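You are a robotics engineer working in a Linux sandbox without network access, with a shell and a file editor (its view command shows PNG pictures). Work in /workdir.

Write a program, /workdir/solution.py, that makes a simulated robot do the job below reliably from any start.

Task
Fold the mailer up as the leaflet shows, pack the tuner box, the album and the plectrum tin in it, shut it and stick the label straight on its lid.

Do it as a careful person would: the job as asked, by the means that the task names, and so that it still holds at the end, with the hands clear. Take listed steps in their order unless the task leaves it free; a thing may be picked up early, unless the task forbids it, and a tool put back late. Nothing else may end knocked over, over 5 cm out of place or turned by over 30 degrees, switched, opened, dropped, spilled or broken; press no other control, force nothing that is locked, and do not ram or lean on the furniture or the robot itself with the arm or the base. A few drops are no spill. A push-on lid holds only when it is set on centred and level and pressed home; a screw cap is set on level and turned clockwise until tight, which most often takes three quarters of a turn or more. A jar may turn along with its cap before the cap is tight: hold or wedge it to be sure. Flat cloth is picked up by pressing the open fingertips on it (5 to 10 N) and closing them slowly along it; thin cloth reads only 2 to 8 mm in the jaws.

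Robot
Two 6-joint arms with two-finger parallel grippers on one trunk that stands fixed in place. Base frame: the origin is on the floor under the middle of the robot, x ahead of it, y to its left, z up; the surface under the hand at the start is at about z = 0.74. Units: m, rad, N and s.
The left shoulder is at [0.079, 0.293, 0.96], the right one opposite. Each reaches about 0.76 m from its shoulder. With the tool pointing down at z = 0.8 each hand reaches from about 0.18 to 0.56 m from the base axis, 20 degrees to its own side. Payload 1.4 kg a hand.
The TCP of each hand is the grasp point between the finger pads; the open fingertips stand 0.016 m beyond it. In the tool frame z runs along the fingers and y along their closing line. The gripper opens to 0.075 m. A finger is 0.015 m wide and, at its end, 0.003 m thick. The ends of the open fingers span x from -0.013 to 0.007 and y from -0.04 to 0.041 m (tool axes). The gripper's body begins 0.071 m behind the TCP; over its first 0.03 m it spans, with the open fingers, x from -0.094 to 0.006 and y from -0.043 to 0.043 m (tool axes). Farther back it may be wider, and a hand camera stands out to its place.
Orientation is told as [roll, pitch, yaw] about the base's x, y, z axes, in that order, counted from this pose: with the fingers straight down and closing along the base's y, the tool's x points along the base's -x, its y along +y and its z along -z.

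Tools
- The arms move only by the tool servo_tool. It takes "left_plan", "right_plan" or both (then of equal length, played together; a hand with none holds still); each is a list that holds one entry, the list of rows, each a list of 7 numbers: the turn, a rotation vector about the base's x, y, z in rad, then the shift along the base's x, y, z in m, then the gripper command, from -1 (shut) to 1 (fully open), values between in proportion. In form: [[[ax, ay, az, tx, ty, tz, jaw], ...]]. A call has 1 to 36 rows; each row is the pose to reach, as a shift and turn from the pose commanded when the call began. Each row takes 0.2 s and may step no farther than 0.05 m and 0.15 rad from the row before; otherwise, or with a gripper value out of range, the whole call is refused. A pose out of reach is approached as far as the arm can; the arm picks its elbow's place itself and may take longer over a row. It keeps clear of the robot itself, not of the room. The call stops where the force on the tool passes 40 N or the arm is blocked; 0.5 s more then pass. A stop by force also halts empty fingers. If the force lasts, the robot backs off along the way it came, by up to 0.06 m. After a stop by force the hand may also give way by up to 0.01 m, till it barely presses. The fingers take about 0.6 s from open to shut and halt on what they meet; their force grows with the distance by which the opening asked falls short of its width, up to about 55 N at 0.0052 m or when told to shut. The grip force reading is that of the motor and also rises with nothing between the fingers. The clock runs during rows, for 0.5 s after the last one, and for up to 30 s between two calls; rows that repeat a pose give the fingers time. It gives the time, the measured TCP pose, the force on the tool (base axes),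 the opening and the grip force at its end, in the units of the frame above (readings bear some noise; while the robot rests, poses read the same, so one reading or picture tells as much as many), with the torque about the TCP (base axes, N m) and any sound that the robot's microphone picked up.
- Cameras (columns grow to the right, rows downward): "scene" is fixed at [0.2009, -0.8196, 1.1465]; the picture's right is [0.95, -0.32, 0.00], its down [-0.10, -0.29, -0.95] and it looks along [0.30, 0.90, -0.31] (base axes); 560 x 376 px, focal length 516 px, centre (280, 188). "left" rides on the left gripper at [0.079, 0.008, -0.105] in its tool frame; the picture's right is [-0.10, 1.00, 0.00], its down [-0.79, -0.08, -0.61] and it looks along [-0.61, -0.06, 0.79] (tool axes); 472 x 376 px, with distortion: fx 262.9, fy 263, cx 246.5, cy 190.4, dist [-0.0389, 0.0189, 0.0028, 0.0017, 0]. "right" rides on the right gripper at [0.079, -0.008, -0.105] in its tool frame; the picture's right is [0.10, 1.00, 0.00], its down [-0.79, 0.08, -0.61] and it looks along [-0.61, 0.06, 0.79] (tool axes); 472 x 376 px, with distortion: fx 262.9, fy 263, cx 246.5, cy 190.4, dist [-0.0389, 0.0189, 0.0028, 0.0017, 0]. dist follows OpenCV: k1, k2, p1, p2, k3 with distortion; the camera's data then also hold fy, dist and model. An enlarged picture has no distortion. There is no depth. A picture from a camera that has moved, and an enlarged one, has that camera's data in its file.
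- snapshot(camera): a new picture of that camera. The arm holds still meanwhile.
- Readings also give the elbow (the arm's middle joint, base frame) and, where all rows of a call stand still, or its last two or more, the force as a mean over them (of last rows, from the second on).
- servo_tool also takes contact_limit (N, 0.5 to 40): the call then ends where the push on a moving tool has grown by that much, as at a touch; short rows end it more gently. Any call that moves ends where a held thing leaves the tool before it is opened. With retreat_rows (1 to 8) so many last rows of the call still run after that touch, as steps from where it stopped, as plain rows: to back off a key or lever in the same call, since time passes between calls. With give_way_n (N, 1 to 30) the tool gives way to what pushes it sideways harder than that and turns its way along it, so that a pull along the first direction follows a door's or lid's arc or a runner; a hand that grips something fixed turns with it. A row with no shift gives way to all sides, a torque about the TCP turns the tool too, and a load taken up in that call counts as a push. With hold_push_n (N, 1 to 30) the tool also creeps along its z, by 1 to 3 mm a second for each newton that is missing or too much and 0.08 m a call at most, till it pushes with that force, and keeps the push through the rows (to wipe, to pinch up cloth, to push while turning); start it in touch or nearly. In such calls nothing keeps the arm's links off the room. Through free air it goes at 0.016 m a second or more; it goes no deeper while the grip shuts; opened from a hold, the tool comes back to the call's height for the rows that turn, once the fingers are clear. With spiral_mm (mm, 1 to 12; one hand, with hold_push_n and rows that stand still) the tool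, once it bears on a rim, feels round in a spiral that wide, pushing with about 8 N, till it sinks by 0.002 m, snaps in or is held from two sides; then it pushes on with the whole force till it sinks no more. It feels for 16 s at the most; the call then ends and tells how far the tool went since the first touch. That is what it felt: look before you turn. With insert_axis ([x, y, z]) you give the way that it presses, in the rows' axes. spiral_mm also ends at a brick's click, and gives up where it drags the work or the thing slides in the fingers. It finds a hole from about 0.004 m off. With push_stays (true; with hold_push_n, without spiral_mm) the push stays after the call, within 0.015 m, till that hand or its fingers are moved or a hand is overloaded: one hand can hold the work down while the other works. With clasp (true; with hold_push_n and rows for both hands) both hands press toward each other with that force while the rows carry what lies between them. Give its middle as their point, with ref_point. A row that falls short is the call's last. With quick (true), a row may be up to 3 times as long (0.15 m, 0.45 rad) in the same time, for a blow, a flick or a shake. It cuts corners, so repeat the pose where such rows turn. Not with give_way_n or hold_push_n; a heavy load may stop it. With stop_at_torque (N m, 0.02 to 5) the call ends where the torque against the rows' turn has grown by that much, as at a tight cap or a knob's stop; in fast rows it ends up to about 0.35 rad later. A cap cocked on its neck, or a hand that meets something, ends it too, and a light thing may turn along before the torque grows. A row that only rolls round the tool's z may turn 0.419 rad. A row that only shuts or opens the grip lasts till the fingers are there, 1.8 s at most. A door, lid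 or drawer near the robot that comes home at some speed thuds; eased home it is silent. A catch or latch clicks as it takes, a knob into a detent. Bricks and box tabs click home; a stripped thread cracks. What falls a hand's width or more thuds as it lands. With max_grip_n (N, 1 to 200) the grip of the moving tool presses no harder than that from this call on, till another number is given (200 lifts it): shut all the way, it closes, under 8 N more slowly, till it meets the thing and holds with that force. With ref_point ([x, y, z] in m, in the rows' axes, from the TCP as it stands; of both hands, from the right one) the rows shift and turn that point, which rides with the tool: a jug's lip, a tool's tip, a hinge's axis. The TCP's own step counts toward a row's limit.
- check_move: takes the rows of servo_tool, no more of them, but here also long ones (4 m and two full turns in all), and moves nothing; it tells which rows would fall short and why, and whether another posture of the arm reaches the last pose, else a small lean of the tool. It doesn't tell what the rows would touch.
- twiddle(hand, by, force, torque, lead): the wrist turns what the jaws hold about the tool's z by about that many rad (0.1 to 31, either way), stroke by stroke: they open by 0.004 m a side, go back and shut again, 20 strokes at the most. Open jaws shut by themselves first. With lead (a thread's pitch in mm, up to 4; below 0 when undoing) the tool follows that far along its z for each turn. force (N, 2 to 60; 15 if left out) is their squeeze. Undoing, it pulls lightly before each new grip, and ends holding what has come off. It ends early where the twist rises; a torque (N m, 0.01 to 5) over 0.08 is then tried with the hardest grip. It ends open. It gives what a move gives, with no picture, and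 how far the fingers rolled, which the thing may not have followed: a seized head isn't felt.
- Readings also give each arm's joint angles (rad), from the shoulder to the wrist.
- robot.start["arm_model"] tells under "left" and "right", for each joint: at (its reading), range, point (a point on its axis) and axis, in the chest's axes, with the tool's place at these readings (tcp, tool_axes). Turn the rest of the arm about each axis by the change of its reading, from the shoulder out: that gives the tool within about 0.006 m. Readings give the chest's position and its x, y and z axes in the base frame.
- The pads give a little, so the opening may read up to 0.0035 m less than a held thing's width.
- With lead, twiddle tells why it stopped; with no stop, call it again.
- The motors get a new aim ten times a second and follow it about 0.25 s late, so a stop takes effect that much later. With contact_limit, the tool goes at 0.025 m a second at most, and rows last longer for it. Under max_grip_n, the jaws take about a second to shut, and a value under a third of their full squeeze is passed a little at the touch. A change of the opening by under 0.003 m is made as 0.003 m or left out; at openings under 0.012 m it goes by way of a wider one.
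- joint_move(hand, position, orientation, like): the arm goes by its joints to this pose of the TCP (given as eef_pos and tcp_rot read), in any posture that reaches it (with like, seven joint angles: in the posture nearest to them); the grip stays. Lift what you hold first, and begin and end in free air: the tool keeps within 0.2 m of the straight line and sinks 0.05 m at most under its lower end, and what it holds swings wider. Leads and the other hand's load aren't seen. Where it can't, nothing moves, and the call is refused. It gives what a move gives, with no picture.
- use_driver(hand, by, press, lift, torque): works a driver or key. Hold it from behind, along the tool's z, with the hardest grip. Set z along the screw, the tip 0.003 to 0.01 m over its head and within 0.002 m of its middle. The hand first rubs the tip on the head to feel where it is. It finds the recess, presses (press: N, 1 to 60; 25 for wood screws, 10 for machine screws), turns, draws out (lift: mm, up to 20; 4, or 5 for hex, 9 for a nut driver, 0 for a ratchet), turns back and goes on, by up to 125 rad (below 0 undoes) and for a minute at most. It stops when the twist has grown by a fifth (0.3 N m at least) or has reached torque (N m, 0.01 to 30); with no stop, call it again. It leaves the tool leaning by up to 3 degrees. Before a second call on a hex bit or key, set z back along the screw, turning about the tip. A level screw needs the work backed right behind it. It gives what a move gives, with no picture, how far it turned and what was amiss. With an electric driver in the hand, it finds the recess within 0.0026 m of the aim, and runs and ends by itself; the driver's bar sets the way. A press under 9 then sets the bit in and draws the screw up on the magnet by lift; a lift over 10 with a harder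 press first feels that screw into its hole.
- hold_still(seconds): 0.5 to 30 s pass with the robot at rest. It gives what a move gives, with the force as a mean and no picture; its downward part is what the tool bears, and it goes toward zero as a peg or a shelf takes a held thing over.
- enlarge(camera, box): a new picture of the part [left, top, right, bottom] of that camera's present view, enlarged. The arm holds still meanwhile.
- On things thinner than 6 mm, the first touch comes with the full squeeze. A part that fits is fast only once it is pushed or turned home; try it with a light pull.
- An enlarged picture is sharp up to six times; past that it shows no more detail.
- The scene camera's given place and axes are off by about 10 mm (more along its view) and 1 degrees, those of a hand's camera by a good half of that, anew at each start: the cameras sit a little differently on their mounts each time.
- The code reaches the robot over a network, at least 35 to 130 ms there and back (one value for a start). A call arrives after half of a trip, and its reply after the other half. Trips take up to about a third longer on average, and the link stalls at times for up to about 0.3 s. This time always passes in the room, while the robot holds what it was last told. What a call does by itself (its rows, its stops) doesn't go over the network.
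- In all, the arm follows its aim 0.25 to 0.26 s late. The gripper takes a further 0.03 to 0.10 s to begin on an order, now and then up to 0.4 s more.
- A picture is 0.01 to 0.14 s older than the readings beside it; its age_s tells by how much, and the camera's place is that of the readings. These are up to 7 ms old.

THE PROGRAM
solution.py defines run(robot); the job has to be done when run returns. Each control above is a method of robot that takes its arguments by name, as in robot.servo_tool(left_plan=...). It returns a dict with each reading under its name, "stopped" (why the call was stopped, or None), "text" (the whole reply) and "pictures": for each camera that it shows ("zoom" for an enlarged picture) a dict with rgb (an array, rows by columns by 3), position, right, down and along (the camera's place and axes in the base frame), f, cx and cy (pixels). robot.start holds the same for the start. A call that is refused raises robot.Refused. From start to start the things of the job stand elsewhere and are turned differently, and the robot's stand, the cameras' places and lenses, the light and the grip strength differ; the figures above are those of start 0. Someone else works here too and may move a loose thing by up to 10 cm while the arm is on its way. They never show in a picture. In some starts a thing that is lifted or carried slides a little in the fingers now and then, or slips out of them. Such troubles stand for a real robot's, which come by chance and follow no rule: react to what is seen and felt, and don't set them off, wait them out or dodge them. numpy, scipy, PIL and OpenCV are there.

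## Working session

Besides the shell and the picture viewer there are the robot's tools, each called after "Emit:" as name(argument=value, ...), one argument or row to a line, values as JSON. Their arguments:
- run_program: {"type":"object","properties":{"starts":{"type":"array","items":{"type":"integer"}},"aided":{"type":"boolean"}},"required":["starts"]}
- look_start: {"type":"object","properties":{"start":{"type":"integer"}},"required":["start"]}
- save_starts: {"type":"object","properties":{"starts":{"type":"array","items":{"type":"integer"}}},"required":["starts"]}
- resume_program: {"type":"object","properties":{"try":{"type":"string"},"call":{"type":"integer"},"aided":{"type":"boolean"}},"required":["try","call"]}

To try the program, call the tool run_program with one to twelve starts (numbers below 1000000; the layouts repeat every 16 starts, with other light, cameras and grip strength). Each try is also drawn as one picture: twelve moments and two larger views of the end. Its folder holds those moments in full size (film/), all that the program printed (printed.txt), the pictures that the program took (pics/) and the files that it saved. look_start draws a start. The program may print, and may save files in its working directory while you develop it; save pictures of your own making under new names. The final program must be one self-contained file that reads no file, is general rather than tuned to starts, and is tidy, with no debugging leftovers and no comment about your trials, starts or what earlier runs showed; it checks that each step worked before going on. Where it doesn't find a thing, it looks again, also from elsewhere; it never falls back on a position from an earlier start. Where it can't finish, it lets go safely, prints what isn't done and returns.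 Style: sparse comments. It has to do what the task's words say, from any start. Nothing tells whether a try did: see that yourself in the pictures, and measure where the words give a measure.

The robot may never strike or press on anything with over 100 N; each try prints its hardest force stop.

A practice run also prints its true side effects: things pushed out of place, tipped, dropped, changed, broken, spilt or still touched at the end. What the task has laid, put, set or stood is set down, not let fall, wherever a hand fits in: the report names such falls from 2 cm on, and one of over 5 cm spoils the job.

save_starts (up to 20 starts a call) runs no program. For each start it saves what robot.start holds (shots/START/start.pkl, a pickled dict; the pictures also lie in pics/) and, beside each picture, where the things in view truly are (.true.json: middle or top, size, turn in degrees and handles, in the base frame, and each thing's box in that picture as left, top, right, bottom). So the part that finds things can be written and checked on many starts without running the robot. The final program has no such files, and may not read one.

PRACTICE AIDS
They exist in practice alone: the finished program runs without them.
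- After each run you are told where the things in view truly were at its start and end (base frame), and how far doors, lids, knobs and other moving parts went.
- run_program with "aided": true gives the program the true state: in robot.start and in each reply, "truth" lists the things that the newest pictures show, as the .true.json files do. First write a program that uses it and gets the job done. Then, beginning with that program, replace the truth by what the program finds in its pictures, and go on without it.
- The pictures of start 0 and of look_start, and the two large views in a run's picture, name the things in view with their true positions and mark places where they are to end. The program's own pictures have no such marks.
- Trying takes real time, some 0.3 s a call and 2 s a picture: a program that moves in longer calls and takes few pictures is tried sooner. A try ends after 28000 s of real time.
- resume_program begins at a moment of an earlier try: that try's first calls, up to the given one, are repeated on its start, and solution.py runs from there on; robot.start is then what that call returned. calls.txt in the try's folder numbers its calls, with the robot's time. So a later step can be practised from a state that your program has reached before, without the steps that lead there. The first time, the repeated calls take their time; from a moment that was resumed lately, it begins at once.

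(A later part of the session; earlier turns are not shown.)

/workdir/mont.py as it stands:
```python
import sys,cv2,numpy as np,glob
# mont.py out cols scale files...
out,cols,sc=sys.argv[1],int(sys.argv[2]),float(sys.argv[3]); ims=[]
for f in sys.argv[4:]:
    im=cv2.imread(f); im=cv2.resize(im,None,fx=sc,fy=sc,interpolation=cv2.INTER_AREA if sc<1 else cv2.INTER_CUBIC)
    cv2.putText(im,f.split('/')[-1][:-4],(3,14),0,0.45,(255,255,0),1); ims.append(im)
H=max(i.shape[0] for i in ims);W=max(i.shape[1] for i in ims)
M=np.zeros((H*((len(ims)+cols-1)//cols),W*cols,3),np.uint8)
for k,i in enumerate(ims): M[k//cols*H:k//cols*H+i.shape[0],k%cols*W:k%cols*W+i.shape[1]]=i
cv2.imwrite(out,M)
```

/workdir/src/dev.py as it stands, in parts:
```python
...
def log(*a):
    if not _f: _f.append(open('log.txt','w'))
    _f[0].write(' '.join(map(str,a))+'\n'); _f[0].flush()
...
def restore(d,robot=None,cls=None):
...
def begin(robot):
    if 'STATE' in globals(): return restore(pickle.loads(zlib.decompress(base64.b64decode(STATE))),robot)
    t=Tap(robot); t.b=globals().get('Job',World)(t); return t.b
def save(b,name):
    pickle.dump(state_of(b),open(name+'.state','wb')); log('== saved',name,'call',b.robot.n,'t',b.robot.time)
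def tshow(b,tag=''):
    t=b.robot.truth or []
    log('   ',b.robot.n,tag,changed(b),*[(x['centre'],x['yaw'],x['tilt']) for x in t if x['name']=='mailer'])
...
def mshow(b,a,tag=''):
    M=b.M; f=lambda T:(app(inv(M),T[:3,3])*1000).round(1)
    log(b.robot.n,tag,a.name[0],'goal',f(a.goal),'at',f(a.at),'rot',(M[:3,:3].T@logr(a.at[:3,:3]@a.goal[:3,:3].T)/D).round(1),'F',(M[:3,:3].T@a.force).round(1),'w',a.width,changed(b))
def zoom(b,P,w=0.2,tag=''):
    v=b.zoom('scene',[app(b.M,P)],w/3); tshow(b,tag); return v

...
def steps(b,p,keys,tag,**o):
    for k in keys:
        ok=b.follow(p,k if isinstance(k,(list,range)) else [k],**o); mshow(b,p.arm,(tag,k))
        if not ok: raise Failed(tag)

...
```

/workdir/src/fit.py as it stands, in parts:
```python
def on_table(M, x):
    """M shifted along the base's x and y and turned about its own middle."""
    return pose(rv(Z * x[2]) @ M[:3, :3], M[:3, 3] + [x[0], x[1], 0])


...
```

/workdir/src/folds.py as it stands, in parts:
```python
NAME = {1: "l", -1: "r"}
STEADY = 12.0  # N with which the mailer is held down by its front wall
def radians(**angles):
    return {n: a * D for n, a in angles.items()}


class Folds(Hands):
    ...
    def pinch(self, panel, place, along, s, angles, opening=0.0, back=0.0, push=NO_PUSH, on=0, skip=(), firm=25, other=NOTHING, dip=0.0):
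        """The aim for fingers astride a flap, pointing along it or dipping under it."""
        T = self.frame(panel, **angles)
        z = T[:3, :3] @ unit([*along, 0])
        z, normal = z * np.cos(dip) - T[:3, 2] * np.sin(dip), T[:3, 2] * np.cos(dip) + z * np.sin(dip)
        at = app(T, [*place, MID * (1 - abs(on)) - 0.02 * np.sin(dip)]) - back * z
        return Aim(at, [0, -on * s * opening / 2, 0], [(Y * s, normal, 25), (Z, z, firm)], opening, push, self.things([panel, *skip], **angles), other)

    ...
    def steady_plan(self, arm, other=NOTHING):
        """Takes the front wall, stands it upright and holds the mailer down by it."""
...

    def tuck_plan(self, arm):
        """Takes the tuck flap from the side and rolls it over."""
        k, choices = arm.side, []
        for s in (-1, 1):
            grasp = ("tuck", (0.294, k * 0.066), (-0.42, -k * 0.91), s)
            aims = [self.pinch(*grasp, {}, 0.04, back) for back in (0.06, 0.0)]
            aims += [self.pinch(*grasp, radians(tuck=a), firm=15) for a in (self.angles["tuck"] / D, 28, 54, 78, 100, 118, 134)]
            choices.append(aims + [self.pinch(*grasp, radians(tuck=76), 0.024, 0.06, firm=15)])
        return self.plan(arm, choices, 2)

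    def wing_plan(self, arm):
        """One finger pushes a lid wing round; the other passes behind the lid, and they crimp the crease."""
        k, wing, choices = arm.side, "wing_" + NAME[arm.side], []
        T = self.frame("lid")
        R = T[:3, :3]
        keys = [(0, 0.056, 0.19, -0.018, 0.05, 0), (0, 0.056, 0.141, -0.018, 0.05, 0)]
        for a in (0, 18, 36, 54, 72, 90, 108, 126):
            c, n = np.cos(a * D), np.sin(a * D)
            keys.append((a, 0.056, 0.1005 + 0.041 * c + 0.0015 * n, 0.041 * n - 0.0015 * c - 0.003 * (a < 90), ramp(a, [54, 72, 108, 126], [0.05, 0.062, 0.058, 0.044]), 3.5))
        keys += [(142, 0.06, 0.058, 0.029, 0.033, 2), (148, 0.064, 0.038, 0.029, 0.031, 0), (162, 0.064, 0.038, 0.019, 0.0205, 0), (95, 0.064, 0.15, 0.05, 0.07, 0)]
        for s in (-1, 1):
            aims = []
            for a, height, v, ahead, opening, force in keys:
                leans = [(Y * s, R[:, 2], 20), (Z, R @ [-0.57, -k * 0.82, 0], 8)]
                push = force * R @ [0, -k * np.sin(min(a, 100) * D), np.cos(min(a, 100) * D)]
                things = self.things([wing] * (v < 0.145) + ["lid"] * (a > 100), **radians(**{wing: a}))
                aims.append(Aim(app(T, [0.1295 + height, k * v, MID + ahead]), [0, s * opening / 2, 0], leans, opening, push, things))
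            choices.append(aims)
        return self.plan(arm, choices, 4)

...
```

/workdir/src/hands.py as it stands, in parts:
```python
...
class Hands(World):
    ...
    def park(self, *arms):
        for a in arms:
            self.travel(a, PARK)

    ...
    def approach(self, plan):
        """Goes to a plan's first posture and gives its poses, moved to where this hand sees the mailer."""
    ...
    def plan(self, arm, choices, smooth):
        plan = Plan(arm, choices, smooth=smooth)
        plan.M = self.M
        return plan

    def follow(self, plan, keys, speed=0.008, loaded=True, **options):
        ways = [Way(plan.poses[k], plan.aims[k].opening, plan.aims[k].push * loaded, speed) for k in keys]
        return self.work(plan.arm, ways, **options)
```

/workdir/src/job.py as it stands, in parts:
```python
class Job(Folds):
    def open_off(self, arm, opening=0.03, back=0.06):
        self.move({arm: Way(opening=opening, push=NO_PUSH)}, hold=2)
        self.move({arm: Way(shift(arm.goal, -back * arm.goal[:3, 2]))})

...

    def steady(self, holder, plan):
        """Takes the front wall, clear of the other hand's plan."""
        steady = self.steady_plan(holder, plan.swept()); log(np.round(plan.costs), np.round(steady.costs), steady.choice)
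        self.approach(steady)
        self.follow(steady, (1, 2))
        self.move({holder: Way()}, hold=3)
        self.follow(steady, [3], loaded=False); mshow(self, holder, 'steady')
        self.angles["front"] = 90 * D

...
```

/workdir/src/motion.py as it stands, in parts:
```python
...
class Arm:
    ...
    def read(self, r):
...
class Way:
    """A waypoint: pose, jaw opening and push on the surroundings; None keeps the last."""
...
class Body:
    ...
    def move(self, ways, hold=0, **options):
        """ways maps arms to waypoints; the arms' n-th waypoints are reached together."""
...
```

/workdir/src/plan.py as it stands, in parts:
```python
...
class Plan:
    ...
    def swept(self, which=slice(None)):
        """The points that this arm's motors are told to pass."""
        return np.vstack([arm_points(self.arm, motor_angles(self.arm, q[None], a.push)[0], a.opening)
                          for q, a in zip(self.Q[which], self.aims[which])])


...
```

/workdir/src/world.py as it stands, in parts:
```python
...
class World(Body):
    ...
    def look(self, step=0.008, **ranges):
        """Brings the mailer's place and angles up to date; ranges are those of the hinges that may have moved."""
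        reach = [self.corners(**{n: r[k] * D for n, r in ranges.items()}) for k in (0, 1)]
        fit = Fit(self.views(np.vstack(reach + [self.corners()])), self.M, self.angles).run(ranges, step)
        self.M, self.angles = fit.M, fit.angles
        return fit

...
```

```bash
cd /workdir; sed -i 's/\[wing\] \* (v < 0.145) + \["lid"\] \* (a > 100)/[wing] * bool(v < 0.145) + ["lid"] * (a > 100)/' src/folds.py; time python3 t1.py; sed -n 110,300p src/vision.py; cat src/fit.py
```

```text
hold [0. 0. 0. 0.]
[ 0.  0.  0.  0.  0.  1.  8. 27. 49.  0.] 1 97.9
[[  0.  40.  77.  79.  26.  70.]
 [  8.  28. 138. -62.  27.  87.]
 [  8.  40. 129. -82.  14.  47.]]
hold [0. 0. 0. 0.]
[ 0. 14. 10.  3.  0.  3. 18. 39. 62.  6.] 0 166.9
[[ -1.  11. 121.  29.  26. 110.]
 [ 14.  20. 156. -76.  50.  93.]
 [ 11.  28. 148. -82.  34.  40.]]
hold [0. 0. 0. 0.]
[0. 0. 0. 0. 0. 0. 0. 0. 0. 0. 0. 0. 1. 1.] 1 8.9
[[-6. 61. 61. 74. 39. 68.]
 [ 4. 45. 93. 49. 35. 81.]
 [13. 43. 95. 39. 36. 94.]]
hold [0. 0. 0. 0.]
[ 0.  0.  0.  0.  0.  0.  0.  0.  1.  3.  7. 14. 12.  0.] 0 45.1
[[-11.  34. 111.  35.  38.  89.]
 [  5.  25. 128.  10.  40. 111.]
 [ 14.  31. 116.  13.  39. 112.]]
stop [ 2. 49.] [17. 68. 73. 30. 31. 10.]
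[5. 3. 3. 1. 0. 0. 0. 0. 0. 0. 0. 0. 0. 0.] 0 16.7
[[ 35.  36.  56.  69.  73. -43.]
 [ 54.  42.  73.  63.  98. -26.]
 [ 58.  41.  84.  52.  98. -23.]]
stop [0. 0.] [18. 66. 72. 37. 39.  9.]
[9. 6. 4. 2. 0. 0. 0. 0. 0. 0. 0. 0. 0. 0.] 1 27.6
[[ 33.  38.  54.  71.  62. -62.]
 [ 54.  34.  86.  55.  97. -46.]
 [ 56.  32.  99.  44.  96. -43.]]
17.25991988182068
        g = 1 + k1 * r + k2 * r * r
        p = np.stack([x * g + 2 * p1 * x * y + p2 * (r + 2 * x * x), y * g + p1 * (r + 2 * y * y) + 2 * p2 * x * y], -1)
        return p * self.f + self.c

    def rays(self, px):
        K = np.array([[self.f[0], 0, self.c[0]], [0, self.f[1], self.c[1]], [0, 0, 1]])
        p = cv2.undistortPoints(np.asarray(px, float).reshape(-1, 1, 2), K, self.dist).reshape(-1, 2)
        return np.c_[p, np.ones(len(p))]

    def sample(self, im, px):
        px = np.asarray(px, np.float32)
        grid = px if px.ndim == 3 else px[None]
        out = cv2.remap(im, grid[..., 0], grid[..., 1], cv2.INTER_LINEAR, borderMode=cv2.BORDER_REPLICATE)
        return out if px.ndim == 3 else out[0]

    def free(self, px, margin=3):
        ok = np.all((px > margin) & (px < self.size - 1 - margin), -1)
        return ok & (self.sample(self.blocked, np.clip(px, -9, 999)) == 0)


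def frames(C, angles):
    return C @ np.array(list(panel_poses(angles).values()))


def each(F, P):
    return np.einsum("nij,nj->ni", F[:, :3, :3], P) + F[:, :3, 3]


def silhouette(view, F, shrink=1):
    """The pixels that the mailer covers, for F = its panels' poses in the camera's frame."""
    mask = np.zeros(view.size[::-1] // shrink, np.uint8)
    Q = [app(T, outline) for T, outline in zip(F, OUTLINES)]
    px = (np.clip(view.project(np.vstack(Q)), -4000, 4000) + 0.5) / shrink - 0.5
    for q, p in zip(Q, np.split(np.round(px * 16).astype(np.int32), np.cumsum([len(q) for q in Q]))):
        if q[:, 2].min() > 0.01:
            cv2.fillConvexPoly(mask, p, 1, shift=4)
    return mask


def visible_edges(view, F, which=None):
    """Where a camera should see card end: panel, place on it, pixel, and the normal there that leads off the card."""
    i = np.arange(len(RIM_PANEL)) if which is None else np.flatnonzero(which[RIM_PANEL])
    eyes = -np.einsum("pji,pj->pi", F[:, :3, :3], F[:, :3, 3])
    sight = eyes[RIM_PANEL[i]] - RIM_AT[i]
    sight /= np.linalg.norm(sight, axis=1)[:, None]
    cut = RIM_CUT[i] & (np.sum(sight * RIM_OUT[i], 1) > 0.2)
    face = np.r_[np.sign(sight[:, 2]), -np.sign(sight[cut, 2])]
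    i, keep, cut = np.r_[i, i[cut]], np.r_[cut | (np.abs(sight[:, 2]) > 0.1), cut[cut]], np.r_[cut, cut[cut]]
    panel, at = RIM_PANEL[i], RIM_AT[i] + MID * face[:, None] * Z
    Q = each(F[panel], at)
    px = view.project(Q)
    keep &= (Q[:, 2] > 0.03) & view.free(px)
    i, panel, at, Q, px, face, cut = [a[keep] for a in (i, panel, at, Q, px, face, cut)]
    if not len(i):
        return panel, at, px, px
    ray = Q @ F[:, :3, :3]
    t = (MID - eyes[:, 2:]) / (ray[..., 2] + 1e-12)
    hit = eyes[:, None] + t[..., None] * ray
    hit[..., 2] = 1
    hidden = (t > 0) & ((1 - t) * np.linalg.norm(Q, axis=1) > 0.0025) & ((hit @ BOUNDS.transpose(0, 2, 1)).max(2) < 0)
    hidden[panel, np.arange(len(panel))] = False
    along = view.project(each(F[panel], at + 1e-4 * RIM_ALONG[i])) - px
    off = view.project(each(F[panel], at + 1e-4 * np.where(cut[:, None], -face[:, None] * Z, RIM_OUT[i]))) - px
    normal = np.c_[along[:, 1], -along[:, 0]] / (np.linalg.norm(along, axis=1)[:, None] + 1e-12)
    normal *= np.sign(np.sum(normal * off, 1))[:, None]
    mask, step = silhouette(view, F), (2 + 0.002 * view.f[0] / Q[:, 2:]) * normal
    keep = ~hidden.any(0) & (view.sample(mask, px - step) > 0) & (cut | (view.sample(mask, px + step) == 0))
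    return panel[keep], at[keep], px[keep], normal[keep]


def find_steps(view, px, normal, reach):
    """Along each normal, the nearest clear step from card to something else."""
    if not len(px):
        return px, np.zeros(0, bool)
    s = np.arange(-reach - 2, reach + 2.01, 0.5)
    line = px[:, None] + s[None, :, None] * normal[:, None]
    y = view.sample(view.yellow, line)
    drop = (y[:, :-4] - y[:, 4:]) / (np.maximum(y[:, :-4], 0) + 25) * (y[:, :-4] > 12)
    slope = (y[:, :-4] - y[:, 4:]) * (drop > 0.2) * view.free(line[:, 2:-2], 1)
    s = s[2:-2]
    k = np.clip(np.argmax(slope * np.exp(-0.5 * (s / (0.6 * reach)) ** 2), 1), 1, len(s) - 2)
    i = np.arange(len(px))
    for _ in range(3):
        k = np.clip(k + (slope[i, k + 1] > slope[i, k]) - (slope[i, k - 1] > slope[i, k]), 1, len(s) - 2)
    a, b, c = slope[i, k - 1], slope[i, k], slope[i, k + 1]
    sub = np.clip(0.25 * (c - a) / np.maximum(2 * b - a - c, 1e-6), -0.5, 0.5)
    return px + (s[k] + sub)[:, None] * normal, b > 0


def nudge(T, x):
    return T @ pose(rv(x[3:6]), x[:3])


def fit_view(view, C0, angles, reaches=(24, 14, 8, 5, 3), sigma=(0.02, 0.08)):
    """The mailer's pose in one camera's frame, its covariance and the share of edges found."""
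    x, scale = np.zeros(6), np.repeat(sigma, 3)
    for reach in reaches:
        panel, at, px, normal = visible_edges(view, frames(nudge(C0, x), angles))
        if len(px) < 30:
            return C0, np.diag(scale ** 2), 0.0
        seen, ok = find_steps(view, px, normal, reach)
        P, seen, normal = each(frames(np.eye(4), angles)[panel[ok]], at[ok]), seen[ok], normal[ok]

        def res(x):
            return np.r_[np.sum((view.project(app(nudge(C0, x), P)) - seen) * normal, 1), x / scale]
        r = least_squares(res, x, loss="cauchy", f_scale=reach / 5, x_scale=scale, max_nfev=15)
        x = r.x
    return nudge(C0, x), 4 * np.linalg.inv(r.jac.T @ r.jac + np.diag(scale ** -2.0)), np.sum(np.abs(r.fun[:-6]) < 1) / len(px)


def card_mask(view):
    r, g, b = np.moveaxis(view.im, 2, 0)
    warm = (r > 60) & (r > 0.9 * g) & (g > 0.55 * r) & (b < 0.8 * g) & (view.blocked == 0)
    if warm.sum() < 500:
        return warm, warm
    ratio = np.clip(b / (g + 1), 0, 1)
    cut = cv2.threshold((ratio[warm] * 255).astype(np.uint8), 0, 1, cv2.THRESH_OTSU)[0] / 255
    card = warm & (ratio < np.clip(cut, 0.3, 0.52))
    return card, warm & ~card


def find_blank(view, step=0.004):
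    """Coarse pose of the flat blank on the table, by matching its shape against the yellow."""
    x, y = np.meshgrid(np.arange(-0.1, 1.05, step), np.arange(-0.7, 0.6, step), indexing="ij")
    Q = app(inv(view.T), np.stack([x, y, 0 * x + TABLE + THICK], -1))
    px = view.project(Q)
    card, table = card_mask(view)
    seen = view.free(px) & (Q[..., 2] > 0.05) & (np.linalg.norm(Q[..., :2], axis=-1) < 1.3 * Q[..., 2])
    votes = (view.sample(card.astype(np.float32) - table, px) * seen).astype(np.float32)
    n, best = int(0.34 / step), (-np.inf, None)
    for yaw in np.arange(-60, 61, 3) * D:
        R, shape = rv(Z * yaw), np.zeros((2 * n + 1, 2 * n + 1), np.float32)
        for p in PANELS.values():
            cv2.fillPoly(shape, [np.round(((p[3] @ R[:2, :2].T)[:, ::-1] / step + n) * 16).astype(np.int32)], 1, shift=4)
        score = cv2.matchTemplate(votes, shape, cv2.TM_CCORR)
        i, j = np.unravel_index(score.argmax(), score.shape)
        if score[i, j] > best[0]:
            best = score[i, j], pose(R, [x[i + n, 0], y[0, j + n], TABLE])
    return best[1]


FINGER_OUTLINE = np.array([[5.6, 18.5, -54], [5.3, 7.8, -27.7], [5, 3.3, -0.6], [5, 0.5, 0], [-7.3, 0.5, 0], [-32.7, 1.2, -30]]) / 1000


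def finger_edges(view, camera, width, reach):
    """The fingers' silhouettes: model points, where they are seen and the normals there."""
    P, along = [], []
    for s in (-1, 1):
        W = (FINGER_OUTLINE + [0, width / 2, 0]) * [1, s, 1]
        for a, b, n in zip(W, W[1:], (10, 12, 2, 4, 14)):
            P.append(a + (b - a) * ((np.arange(n) + 0.5) / n)[:, None])
            along.append(np.tile(unit(b - a) * s, (n, 1)))
    P, along, C = np.vstack(P), np.vstack(along), inv(camera)
    px = view.project(app(C, P))
    t = view.project(app(C, P + 1e-4 * along)) - px
    normal = np.c_[-t[:, 1], t[:, 0]] / np.linalg.norm(t, axis=1)[:, None]
    s = np.arange(-reach - 1.5, reach + 1.51, 0.5)
    y = view.sample(view.im.mean(2), px[:, None] + s[None, :, None] * normal[:, None])
    slope = y[:, 4:] - y[:, :-4]
    slope, s = slope * (slope > 0.25 * y[:, 4:]), s[2:-2]
    i, k = np.arange(len(px)), np.clip(slope.argmax(1), 1, len(s) - 2)
    a, b, c = slope[i, k - 1], slope[i, k], slope[i, k + 1]
    sub = np.clip(0.25 * (c - a) / np.maximum(2 * b - a - c, 1e-6), -0.5, 0.5)
    return P[b > 8], (px + (s[k] + sub)[:, None] * normal)[b > 8], normal[b > 8]


MOUNT_SIGMA = np.array([0.0035, 0.0035, 0.006, 0.007, 0.007, 0.007])


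def fit_mount(views):
    """The hand camera's mount error, from where the open fingers appear in its pictures."""
    x = np.zeros(6)
    for reach in (16, 10, 5, 3, 2):
        found = [(v, *finger_edges(v, nudge(v.on_hand, x), v.width, reach)) for v in views]

        def res(x):
            e = [np.sum((v.project(app(inv(nudge(v.on_hand, x)), P)) - seen) * n, 1) for v, P, seen, n in found]
            return np.r_[np.concatenate(e) * 2 / np.sqrt(len(views)), x / MOUNT_SIGMA]
        x = least_squares(res, x, loss="cauchy", f_scale=reach / 2.5, x_scale=MOUNT_SIGMA).x
    return x


def block(view, solids, grow=4):
    """Marks the pixels that these convex pieces hide."""
    mask = np.zeros_like(view.blocked)
    for S in solids:
        Q = app(inv(view.T), S)
        Q = Q[Q[:, 2] > 0.02]
        if len(Q) > 2:
            cv2.fillConvexPoly(mask, cv2.convexHull(np.clip(view.project(Q), -3000, 3000).astype(np.int32)), 1)
    view.blocked |= cv2.dilate(mask, np.ones((2 * grow + 1,) * 2, np.uint8))


def on_table(M, x):
    """M shifted along the base's x and y and turned about its own middle."""
    return pose(rv(Z * x[2]) @ M[:3, :3], M[:3, 3] + [x[0], x[1], 0])


class Fit:
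    """The mailer's place and hinge angles, fitted to several pictures at once."""

    def __init__(self, views, M, angles):
        self.views, self.M, self.angles = views, M, dict(angles)
        self.M0, self.angles0 = M, dict(angles)
        self.errors = np.zeros((len(views), 6))  # of each camera's place
        self.votes = []
        for v in views:
            card, table = card_mask(v)
            votes = (1.4 * card - 0.6 * table - 0.4) * (v.blocked == 0)
            w, h = v.size // 2
            scale = np.linalg.norm(v.T[:3, 3] - M[:3, 3]) / v.f[0] / 0.005
            self.votes.append(cv2.resize(votes[:2 * h, :2 * w], (w, h), interpolation=cv2.INTER_AREA) * (2 * scale) ** 2)

    def camera(self, k):
        """From the base frame to that of a camera."""
        T, e = self.views[k].T, self.errors[k]
        return inv(pose(rv(e[3:]) @ T[:3, :3], T[:3, 3] + e[:3]))

    def cover(self, F):
        return sum(votes[silhouette(v, self.camera(k) @ F, 2) > 0].sum() for k, (v, votes) in enumerate(zip(self.views, self.votes)))

    def hits(self, F, which=None, reach=2.5):
        """For each edge point that should show: its panel and whether it does."""
        found = []
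        for k, v in enumerate(self.views):
            panel, _, px, normal = visible_edges(v, self.camera(k) @ F, which)
            seen, ok = find_steps(v, px, normal, reach)
            found.append(np.c_[panel, ok & (np.linalg.norm(seen - px, axis=1) < reach - 0.3)])
        return np.vstack(found).T

    def search_place(self, step):
        P = frames(np.eye(4), self.angles)
        moves = [np.multiply(m, [1, 1, 6]) for m in np.array(list(np.ndindex(3, 3, 3))) - 1 if 0 < np.abs(m).sum() < 3]
        best = self.cover(self.M @ P)
        while step > 0.002:
            score, M = max(((self.cover(M @ P), M) for M in (on_table(self.M, step * m) for m in moves)), key=lambda c: c[0])
            if score > best:
                best, self.M = score, M
            else:
                step /= 2

    def search_angle(self, name, low, high):
        which, scores = CARRIES[NAMES.index(name)], []
        trials = np.arange(low, high + 1, 3) * D
        for a in trials:
            F = frames(self.M, {**self.angles, name: a})
            scores.append(0.3 * self.cover(F) + np.sum(self.hits(F, which, 3.5)[1] - 0.35) - 3 * abs(a - self.angles0[name]))
        self.angles[name] = self.angles0[name] = trials[np.argmax(np.convolve(np.pad(scores, 1, "edge"), [1, 2, 1], "valid"))]

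    def refine(self, reaches, loose, place=0.03):
        """Least squares on the edges; loose gives the doubt in each angle."""
        n, views = len(NAMES), self.views
        doubts = [([0.003] * 3 + [0.006] * 3) if v.arm else ([0.001] * 3 + [0.001] * 3) for v in views]
        sigma = np.r_[place, place, 8 * place, [loose.get(m, 1.5 * D) for m in NAMES], np.ravel(doubts)]
        for reach in reaches:
            F = frames(self.M, self.angles)
            hinges = each(F, np.array([p[1] for p in PANELS.values()]))
            axes = np.einsum("nij,nj->ni", F[:, :3, :3], [p[2] for p in PANELS.values()])
            axes[0] = 0
            rows, misses = [], []
            for k, v in enumerate(views):
                C = self.camera(k)
                panel, at, px, normal = visible_edges(v, C @ F)
                seen, ok = find_steps(v, px, normal, reach)
                panel, P, px, seen, normal = panel[ok], each(F[panel[ok]], at[ok]), px[ok], seen[ok], normal[ok]
                g = np.stack([np.sum((v.project(app(C, P + 1e-5 * e)) - px) * normal, 1) / 1e-5 for e in (X, Y, Z)], 1)
                J = np.zeros((len(P), len(sigma)))
                J[:, :2], J[:, 2] = g[:, :2], np.cross(P - self.M[:3, 3], g)[:, 2]
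                J[:, 3:3 + n] = np.sum(np.cross(axes, P[:, None] - hinges) * g[:, None], 2) * CARRIES.T[panel]
                J[:, 3 + n + 6 * k:9 + n + 6 * k] = -np.c_[g, np.cross(P - v.T[:3, 3], g)]
                rows.append(J)
                misses.append(np.sum((seen - px) * normal, 1))
            J, miss = np.vstack(rows), np.concatenate(misses)
            E = self.M[:3, :3] @ self.M0[:3, :3].T
            x = np.r_[(self.M - self.M0)[:2, 3], np.arctan2(E[1, 0], E[0, 0]), [self.angles[m] - self.angles0[m] for m in NAMES], self.errors.ravel()]
            dx = np.zeros(len(x))
            for scale in (reach, reach / 2, reach / 4, reach / 4):
                w = 1 / (1 + ((miss - J @ dx) / scale) ** 2) ** 2 / (4 + (reach / 3) ** 2)
                H = J.T @ (J * w[:, None]) + np.diag(sigma ** -2.0)
                dx = np.linalg.solve(H, J.T @ (w * miss) - x / sigma ** 2)
            self.M, self.errors = on_table(self.M, dx), self.errors + dx[3 + n:].reshape(-1, 6)
            self.angles = {m: self.angles[m] + d for m, d in zip(NAMES, dx[3:])}
        self.doubt = dict(zip(NAMES, np.sqrt(np.diag(np.linalg.inv(H)))[3:]))
        panel, ok = self.hits(frames(self.M, self.angles))
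        self.share = ok.sum() / (len(ok) + 10)
        self.support = {m: ok[panel == k].sum() / (np.sum(panel == k) + 3) for k, m in enumerate(NAMES)}

    def run(self, ranges, step=0.016):
        """ranges gives the least and greatest angle (degrees) of the hinges that may have moved."""
        loose = {m: 6 * D for m in ranges}
        for reaches in ((14, 9, 6, 4), (6, 4, 3, 3)):
            if step:
                self.search_place(step)
            for m in sorted(ranges, key=NAMES.index):
                self.search_angle(m, *ranges[m])
            if step:
                self.search_place(step / 2)
            self.refine(reaches, loose)
            step = 0
        return self
real	0m17.659s
user	0m20.121s
sys	0m0.404s
```

View /workdir/pics/m.png

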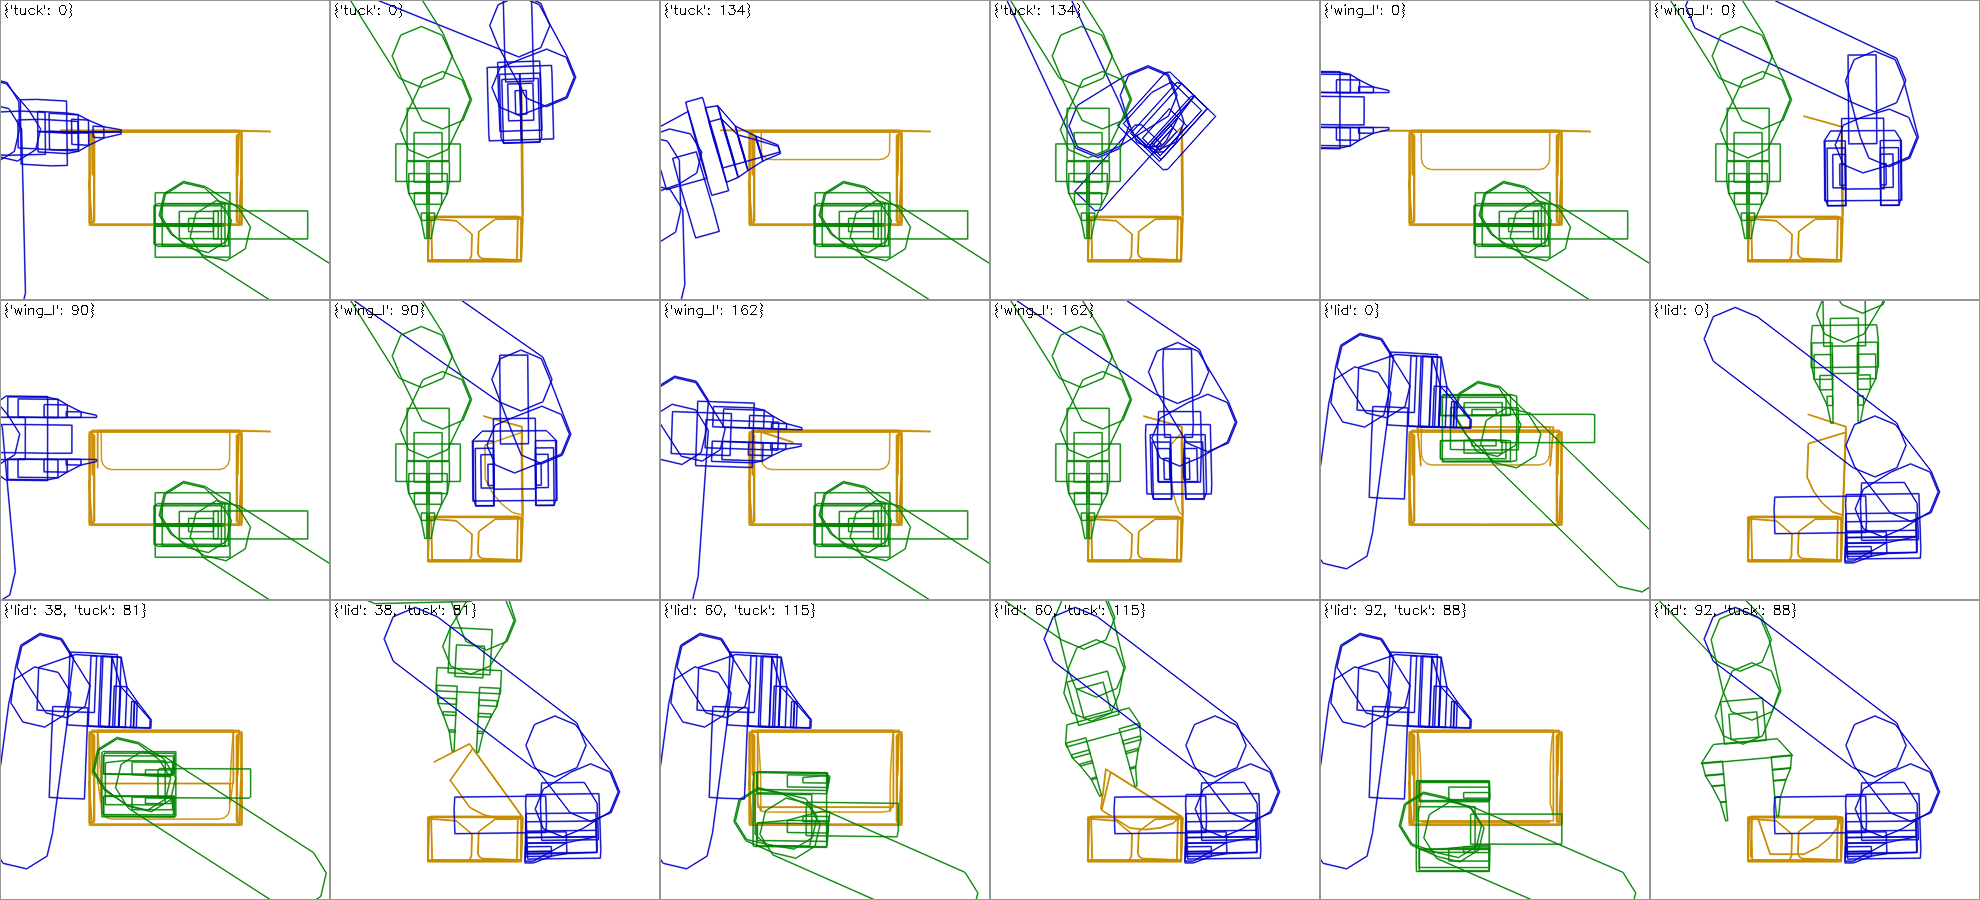

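```bash
cd /workdir; cat > t1.py <<'E'
from lib import *
b=restore(pickle.load(open('runs/061_start3/side-1.state','rb'))); L,R=b.left,b.right
M0=b.M
def tp(arm,s,slant,firm):
    self=b;k=arm.side
    grasp = ("tuck", (0.294, k * 0.068), (-np.sin(slant*D), -k * np.cos(slant*D)), s)
    aims = [self.pinch(*grasp, {}, 0.04, back) for back in (0.06, 0.0)]
    aims += [self.pinch(*grasp, radians(tuck=a), firm=firm) for a in (0, 28, 54, 78, 100, 118, 134)]
    return b.plan(arm,[aims + [self.pinch(*grasp, radians(tuck=76), 0.024, 0.06, firm=firm)]],2)
for dx,yaw in ((0,0),(0,9),(0.03,9),(0,20)):
  b.M=on_table(M0,[dx,0,yaw*D])
  for a in (L,):
    for s in (-1,1):
        for sl in (-12,0,12):
            p=tp(a,s,sl,15); print(dx,yaw,a.name,s,sl,np.round(p.costs),(p.Q[[0,-2]]/D).round(0).tolist())
E
time python3 t1.py
```

```text
0 0 left -1 -12 [ 82.  65.  26.  27.  27.  28.  28.  62. 176.  54.] [[0.0, 39.0, 82.0, 81.0, 7.0, -112.0], [9.0, 43.0, 138.0, -85.0, 6.0, -116.0]]
0 0 left -1 0 [ 24.  11.   4.   5.   5.   5.   6.  43. 159.  19.] [[1.0, 38.0, 80.0, 83.0, 8.0, -112.0], [9.0, 43.0, 139.0, -85.0, 6.0, -116.0]]
0 0 left -1 12 [  4.   0.   0.   0.   0.   0.   3.  42. 161.   2.] [[2.0, 36.0, 76.0, 84.0, 15.0, -108.0], [9.0, 43.0, 139.0, -85.0, 7.0, -116.0]]
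0 0 left 1 -12 [73. 64. 72. 67. 43. 34. 33. 38. 50. 31.] [[-1.0, 54.0, 81.0, 84.0, 7.0, 50.0], [11.0, 46.0, 76.0, 71.0, 17.0, -59.0]]
0 0 left 1 0 [20. 11. 24. 27. 28. 21. 23. 29. 41. 20.] [[-1.0, 51.0, 81.0, 84.0, 8.0, 52.0], [8.0, 32.0, 119.0, -27.0, 8.0, 9.0]]
0 0 left 1 12 [ 2.  0.  4.  5.  9. 11. 13. 21. 35.  4.] [[-1.0, 47.0, 78.0, 84.0, 16.0, 58.0], [7.0, 40.0, 128.0, -82.0, 12.0, 47.0]]
0 9 left -1 -12 [ 66.  20.   8.   9.  10.  10.  10.  52. 182.  31.] [[-2.0, 21.0, 134.0, -56.0, 6.0, -10.0], [8.0, 40.0, 143.0, -85.0, 8.0, -116.0]]
0 9 left -1 0 [ 16.   4.   1.   0.   0.   0.   0.  43. 173.   7.] [[-1.0, 20.0, 108.0, 36.0, 7.0, -76.0], [8.0, 40.0, 143.0, -85.0, 8.0, -116.0]]
0 9 left -1 12 [  0.   0.   0.   0.   0.   1.   6.  54. 184.   1.] [[-0.0, 22.0, 97.0, 57.0, 12.0, -88.0], [8.0, 40.0, 144.0, -85.0, 8.0, -116.0]]
0 9 left 1 -12 [57. 70. 62. 67. 43. 34. 33. 38. 48. 31.] [[-3.0, 50.0, 89.0, 84.0, 6.0, 46.0], [8.0, 25.0, 119.0, -6.0, 15.0, -5.0]]
0 9 left 1 0 [12. 12. 24. 43. 27. 21. 22. 28. 40.  9.] [[-3.0, 38.0, 102.0, 54.0, 7.0, 74.0], [7.0, 31.0, 134.0, -66.0, 16.0, 33.0]]
0 9 left 1 12 [ 0.  1.  4.  5.  9. 11. 13. 22. 37.  0.] [[-3.0, 33.0, 102.0, 54.0, 12.0, 79.0], [7.0, 35.0, 137.0, -82.0, 19.0, 43.0]]
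0.03 9 left -1 -12 [ 63.  19.   7.   9.  11.  11.  11.  38. 151.  30.] [[-2.0, 27.0, 127.0, -62.0, 6.0, -4.0], [7.0, 44.0, 136.0, -85.0, 8.0, -115.0]]
0.03 9 left -1 0 [ 15.   4.   1.   0.   0.   0.   0.  28. 141.   6.] [[-1.0, 26.0, 100.0, 39.0, 7.0, -76.0], [7.0, 44.0, 136.0, -85.0, 8.0, -115.0]]
0.03 9 left -1 12 [  0.   0.   0.   0.   0.   0.   5.  38. 151.   0.] [[-0.0, 28.0, 88.0, 60.0, 12.0, -88.0], [7.0, 44.0, 136.0, -85.0, 8.0, -115.0]]
0.03 9 left 1 -12 [60. 69. 62. 68. 44. 35. 35. 39. 49. 33.] [[-3.0, 53.0, 81.0, 81.0, 6.0, 53.0], [7.0, 30.0, 114.0, -10.0, 14.0, -1.0]]
0.03 9 left 1 0 [11. 12. 25. 27. 27. 21. 22. 28. 40.  9.] [[-3.0, 43.0, 92.0, 58.0, 7.0, 75.0], [6.0, 35.0, 127.0, -63.0, 16.0, 33.0]]
0.03 9 left 1 12 [ 0.  1.  4.  5.  9. 11. 13. 21. 35.  0.] [[-3.0, 39.0, 92.0, 57.0, 12.0, 80.0], [6.0, 39.0, 130.0, -82.0, 20.0, 46.0]]
0 20 left -1 -12 [ 24.  16.   6.   6.   6.   2.   2.  62. 211.  13.] [[-4.0, 20.0, 144.0, -82.0, 8.0, 6.0], [10.0, 34.0, 154.0, -84.0, 19.0, -116.0]]
0 20 left -1 0 [  1.   0.   0.   0.   1.   3.   3.  61. 208.   6.] [[-4.0, 13.0, 143.0, -63.0, 8.0, -5.0], [10.0, 33.0, 154.0, -84.0, 20.0, -116.0]]
0 20 left -1 12 [  0.   0.   0.   0.   2.   9.  18.  78. 224.  19.] [[-2.0, 3.0, 126.0, 12.0, 15.0, -51.0], [10.0, 33.0, 155.0, -85.0, 21.0, -116.0]]
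0 20 left 1 -12 [ 66. 131.  75.  64.  42.  34.  33.  37.  48.  17.] [[-5.0, 26.0, 130.0, -3.0, 6.0, 114.0], [8.0, 18.0, 137.0, -37.0, 23.0, 16.0]]
0 20 left 1 0 [11. 66. 36. 42. 27. 21. 22. 28. 40.  1.] [[-5.0, 23.0, 130.0, 1.0, 8.0, 114.0], [7.0, 28.0, 147.0, -80.0, 28.0, 38.0]]
0 20 left 1 12 [ 0. 24. 15.  7.  9. 11. 14. 24. 40.  0.] [[-5.0, 16.0, 130.0, 9.0, 13.0, 114.0], [8.0, 28.0, 148.0, -82.0, 30.0, 39.0]]
real	0m19.264s
user	0m19.370s
sys	0m0.056s
```

```bash
cd /workdir; python3 - <<'E'
import re
s=open('src/folds.py').read()
a=s.index('    def tuck_plan'); b=s.index('    def wing_plan')
s=s[:a]+'''    def tuck_plan(self, arm):
        """Takes the tuck flap from the side and rolls it over, with the lid leaning back."""
        k = arm.side
        grasp = ("tuck", (0.294, k * 0.068), (-0.24, -k * 0.97), -k)
        aims = [self.pinch(*grasp, {}, 0.04, back) for back in (0.06, 0.0)] + [self.pinch(*grasp, {})]
        aims += [self.pinch(*grasp, radians(tuck=a, lid=lid), firm=15) for a, lid in ((28, 0), (54, -3), (78, -8), (100, -13), (116, -18), (130, -24))]
        return self.plan(arm, [aims + [self.pinch(*grasp, radians(tuck=66, lid=-4), 0.024, back, firm=15) for back in (0, 0.06)]], 2)

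'''+s[b:]
open('src/folds.py','w').write(s)
s=open('src/job.py').read()
s=s.replace('''    def steady(self, holder, plan):
        """Takes the front wall, clear of the other hand's plan."""
        steady = self.steady_plan(holder, plan.swept()); log(np.round(plan.costs), np.round(steady.costs), steady.choice)''','''    def steady(self, holder, *plans):
        """Takes the front wall, clear of the other hand's plans."""
        steady = self.steady_plan(holder, np.vstack([p.swept() for p in plans])); log(*[np.round(p.costs) for p in plans], np.round(steady.costs), steady.choice)''')
s+='''
    def fold_tuck(self, plan):
        arm = plan.arm
        self.approach(plan)
        self.follow(plan, (1, 2))
        self.move({arm: Way()}, hold=3); mshow(self, arm, 'tuck')
        steps(self, plan, [[3, 4], [5, 6], [7, 8]], 'tuck'); zoom(self, (0.03, 0, 0.14), 0.5)
        self.robot.hold_still(seconds=5)
        self.follow(plan, (7, 6, 5))
        steps(self, plan, [9, 10], 'tuck')
        self.angles["tuck"] = 66 * D
        self.park(arm)
        self.look(tuck=(36, 99), lid=(-24, 15))

    def fold_wing(self, arm):
        plan, wing = self.wing_plan(arm), "wing_" + NAME[arm.side]
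        self.approach(plan)
        steps(self, plan, [[1, 2], [3, 4], [5, 6], [7], [8, 9], [10], [11]], 'wing', speed=0.006); zoom(self, (0.03, 0, 0.14), 0.5)
        steps(self, plan, [12], 'wing')
        self.robot.hold_still(seconds=3); tshow(self)
        steps(self, plan, [13], 'wing')
        self.angles[wing] = 95 * D
        self.park(arm)
        self.look(lid=(-24, 24), **{wing: (60, 129)})
'''
open('src/job.py','w').write(s)
E
cat > exp/e38.py <<'E'
def run(robot):
    b=begin(robot); L,R=b.left,b.right
    t=b.tuck_plan(L)
    b.steady(R,t,b.wing_plan(L))
    b.follow  
    b.move({R:Way(push=-STEADY*Z)})
    b.fold_tuck(t); save(b,'tuck')
    b.fold_wing(L)
    b.open_off(R); b.park(R); b.look(); save(b,'wingl')
    b.steady(L,b.wing_plan(R)); b.move({L:Way(push=-STEADY*Z)})
    b.fold_wing(R)
    b.open_off(L); b.park(L); b.look(); zoom(b,(0.03,0,0.12),0.5); save(b,'wings')
E
./mk.sh exp/e38.py runs/061_start3/side-1.state; cat mk.sh last.sh
```

```text
#!/bin/bash
# mk.sh exp.py [runs/NNN_startS/name.state]
cd /workdir; cat $(cat srcs) $1 > solution.py
if [ -n "$2" ]; then python3 -c "
import base64,zlib,pickle,sys
d=open('$2','rb').read(); print('STATE=',repr(base64.b64encode(zlib.compress(d)).decode())); print('resume at call',pickle.loads(d)['n'],file=sys.stderr)" >> solution.py; fi
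python3 -m py_compile /workdir/solution.py
#!/bin/bash
# last.sh cols scale [pattern] : log and montage of the newest run
R=${R:-$(ls -dt /workdir/runs/*/ | head -1)}; echo $R; [ -z "$Q" ] && cut -c1-${W:-260} $R/log.txt | tail -${N:-60}; tail -5 $R/printed.txt | cut -c1-300
python3 /workdir/mont.py /workdir/pics/m.png ${1:-3} ${2:-0.8} $(ls $R/pics/*.png | grep -v /000_ | grep -E "${3:-.}" | tail -${K:-12})resume at call 334
```

Emit:
resume_program(
  try="061_start3",
  call=334,
  aided=true,
)

```text
start 3: the program crashed; ended at 786 s after 29 calls; force stops 0; side effects: ml box front is still touched; picture: runs/062_start3/film.png
truly, at the start (base frame, m): mailer middle [0.364, -0.008, 0.741], turned -90.0 degrees; tuner box middle [0.432, 0.293, 0.749], turned 22.0 degrees; mailer inside top [0.368, -0.008, 0.743], turned -90.0 degrees; album middle [0.573, 0.24, 0.748], turned 86.0 degrees; plectrum tin middle [0.256, 0.31, 0.748], turned -111.0 degrees; label middle [0.484, -0.266, 0.815], turned -97.0 degrees; mailer front wall middle [0.266, -0.007, 0.741], turned to 0.0 degrees (shut 90.0, open 0.0); mailer right front ear middle [0.266, -0.142, 0.741], turned to -0.0 degrees (shut 90.0, open 0.0); mailer left inner wall middle [0.365, 0.201, 0.741], turned to 0.0 degrees (shut 90.0, open 0.0); mailer right outer wall middle [0.362, -0.148, 0.741], turned to 0.0 degrees (shut 90.0, open 0.0); mailer left wall top middle [0.365, 0.167, 0.741], turned to 0.0 degrees (shut 90.0, open 0.0); mailer right wall top middle [0.362, -0.183, 0.741], turned to 0.0 degrees (shut 90.0, open 0.0); mailer left outer wall middle [0.365, 0.132, 0.741], turned to 0.0 degrees (shut 90.0, open 0.0); mailer left front ear middle [0.268, 0.128, 0.741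], turned to -0.0 degrees (shut 90.0, open 0.0); mailer right inner wall middle [0.362, -0.217, 0.741], turned to 0.0 degrees (shut 90.0, open 0.0); mailer back wall middle [0.462, -0.009, 0.741], turned to -0.0 degrees (shut 90.0, open 0.0)
truly, at the end (base frame, m): mailer middle [0.38, 0.002, 0.742], turned -101.0 degrees; tuner box middle [0.432, 0.293, 0.749], turned 22.0 degrees; mailer inside top [0.384, 0.002, 0.743], turned -101.0 degrees; album middle [0.573, 0.24, 0.748], turned 86.0 degrees; plectrum tin middle [0.256, 0.31, 0.748], turned -111.0 degrees; label middle [0.484, -0.266, 0.815], turned -97.0 degrees; mailer front wall middle [0.314, 0.015, 0.773], turned to 89.2 degrees (shut 90.0, open 0.0); mailer right inner wall middle [0.361, -0.097, 0.775], turned to 99.3 degrees (shut 90.0, open 0.0); mailer right wall top middle [0.36, -0.101, 0.805], turned to 79.9 degrees (shut 90.0, open 0.0); mailer right outer wall middle [0.36, -0.104, 0.773], turned to 89.6 degrees (shut 90.0, open 0.0); mailer tuck flap middle [0.44, -0.009, 0.963], turned to 0.2 degrees (shut 90.0, open 0.0); mailer back wall middle [0.445, -0.01, 0.773], turned to 90.1 degrees (shut 90.0, open 0.0); mailer left lid wing middle [0.465, 0.109, 0.871], turned to -1.1 degrees (shut 90.0, open 0.0); mailer right lid wing middle [0.421, -0.128, 0.871], turned to 0.3 degrees (shut 90.0, open 0.0); mailer lid middle [0.443, -0.009, 0.87], turned to 1.4 degrees (shut 90.0, open 0.0); mailer left front ear middle [0.362, 0.112, 0.772], turned to 89.6 degrees (shut 90.0, open 0.0)
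truly, parts that move: mailer front wall turns from 90 (shut) to 0 (open) degrees: 0 at the start, 0 to 91.2 on the way, 89.2 at the end; mailer right front ear turns from 90 (shut) to 0 (open) degrees: -0 at the start, -0 to 90 on the way, 89.6 at the end; mailer left inner wall turns from 90 (shut) to 0 (open) degrees: 0 at the start, 0 to 111.1 on the way, 99.3 at the end; mailer right outer wall turns from 90 (shut) to 0 (open) degrees: 0 at the start, -0.1 to 90.4 on the way, 89.6 at the end; mailer left wall top turns from 90 (shut) to 0 (open) degrees: 0 at the start, 0 to 98.1 on the way, 80 at the end; mailer right wall top turns from 90 (shut) to 0 (open) degrees: 0 at the start, 0 to 98 on the way, 79.9 at the end; mailer left outer wall turns from 90 (shut) to 0 (open) degrees: 0 at the start, 0 to 90.2 on the way, 89.6 at the end; mailer left front ear turns from 90 (shut) to 0 (open) degrees: -0 at the start, -0 to 89.8 on the way, 89.6 at the end
Traceback (most recent call last):
  File "solution.py", line 1804, in run
    b.fold_wing(L)
    ~~~~~~~~~~~^^^
  File "solution.py", line 1663, in fold_wing
    steps(self, plan, [[1, 2], [3, 4], [5, 6], [7], [8, 9], [10], [11]], 'wing', speed=0.006); zoom(self, (0.03, 0, 0.14), 0.5)
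    ~~~~~^^^^^^^^^^^^^^^^^^^^^^^^^^^^^^^^^^^^^^^^^^^^^^^^^^^^^^^^^^^^^^^^^^^^^^^^^^^^^^^^^^^^
  File "solution.py", line 1780, in steps
    if not ok: raise Failed(tag)
               ^^^^^^^^^^^^^^^^^
<run_path>.Failed: wing
```

```bash
cd /workdir; N=90 W=230 K=6 ./last.sh 3 0.8 zoom | grep -v travel
```

```text
/workdir/runs/062_start3/
[3. 0. 0. 0. 0. 0. 0. 1. 4. 0. 1.] [0. 0. 0. 0. 0. 0. 0. 0. 0. 0. 0. 1. 1. 1.] [0. 0. 0. 0.] 1
   sight right 0.57 [-1.3 -2.1  2.1]
341 steady r goal [-66.4 -54.8  38.1] at [-65.3 -57.4  37.7] rot [-0.4  0.1 -0.5] F [1.6 1.8 0.7] w 0.0025 {'fear_r': 89.6, 'front': 90.5, 'inner_r': 99.4, 'top_r': 79.8, 'outer_r': 89.6, 'bear_r': 89.6, 'back': 89.7, 'fear_l': 89
   sight left 0.5 [-3.4  1.6 -0.3]
348 tuck l goal [ 66.5  68.1 228.7] at [ 98.5  41.5 252.7] rot [-9.1 -2.8  3. ] F [3.3 0.3 0.3] w 0.0 {'wing_l': -1.2, 'lid': 1.0}
349 ('tuck', [3, 4]) l goal [ 53.7  68.1 216.2] at [ 82.1  42.7 253. ] rot [-7.7 -3.3 -4.7] F [ 2.2 -0.6  0.1] w 0.0 {}
350 ('tuck', [5, 6]) l goal [ 67.5  68.1 192.3] at [ 94.8  43.7 252.6] rot [ -2.4 -10.8  -6.9] F [-1.1  1.3  7.4] w 0.0 {'front': 89.3, 'lid': -2.5}
351 ('tuck', [7, 8]) l goal [ 91.5  68.1 172.2] at [126.2  48.8 242.8] rot [ -0.3 -14.7  -5.3] F [-1.8  1.5  8. ] w 0.0 {'tuck': -4.6, 'lid': -14.0, 'back': 87.7}
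    352  {} ([0.379, 0.003, 0.741], -100.0, 0)
355 ('tuck', 9) l goal [ 52.1  68.1 210.5] at [ 94.2  46.8 263.4] rot [-6.8 -8.8 -3.8] F [2.1 2.  0. ] w 0.0238 {'tuck': -1.1, 'back': 89.5, 'lid': 0.9}
356 ('tuck', 10) l goal [ 39.6 126.3 217.7] at [ 76.3  98.5 259.9] rot [-6.9 -5.6 -5.2] F [ 2.2  0.3 -1.2] w 0.0241 {'tuck': 0.2}
  !! call 357 left hand out of reach, approached as far as the arm can: row 1 (row 1: joint 5 at its end (1 is at the shoulder); short by 0.008 m and 0.122 rad)
  look 360 3 share 0.62 moved [5. 1.] 0.1 err [-0.1  2.2] 1.0 lid 4/None(0.3) tuck 36/0.2(0.0) top_r 84/79.9(0.6)
== saved tuck call 360 t 779.0
  !! call 361 left hand out of reach, approached as far as the arm can: row 1 (row 1: joint 4, 5 at its end (1 is at the shoulder); short by 0.008 m and 0.035 rad)
   sight left 0.55 [ 1.2 -2.7  1.3]
  !! call 363 left hand out of reach, approached as far as the arm can: row 1 (row 1: joint 4, 5 at its end (1 is at the shoulder); short by 0.009 m and 0.052 rad)
363 ('wing', [1, 2]) l goal [ 83.3  90.7 284.7] at [ 83.3  90.7 284.7] rot [0. 0. 0.] F [-3.  -0.9 -0.2] w 0.05 {}
    ~~~~~^^^^^^^^^^^^^^^^^^^^^^^^^^^^^^^^^^^^^^^^^^^^^^^^^^^^^^^^^^^^^^^^^^^^^^^^^^^^^^^^^^^^
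  File "solution.py", line 1780, in steps
    if not ok: raise Failed(tag)
               ^^^^^^^^^^^^^^^^^
<run_path>.Failed: wing
```

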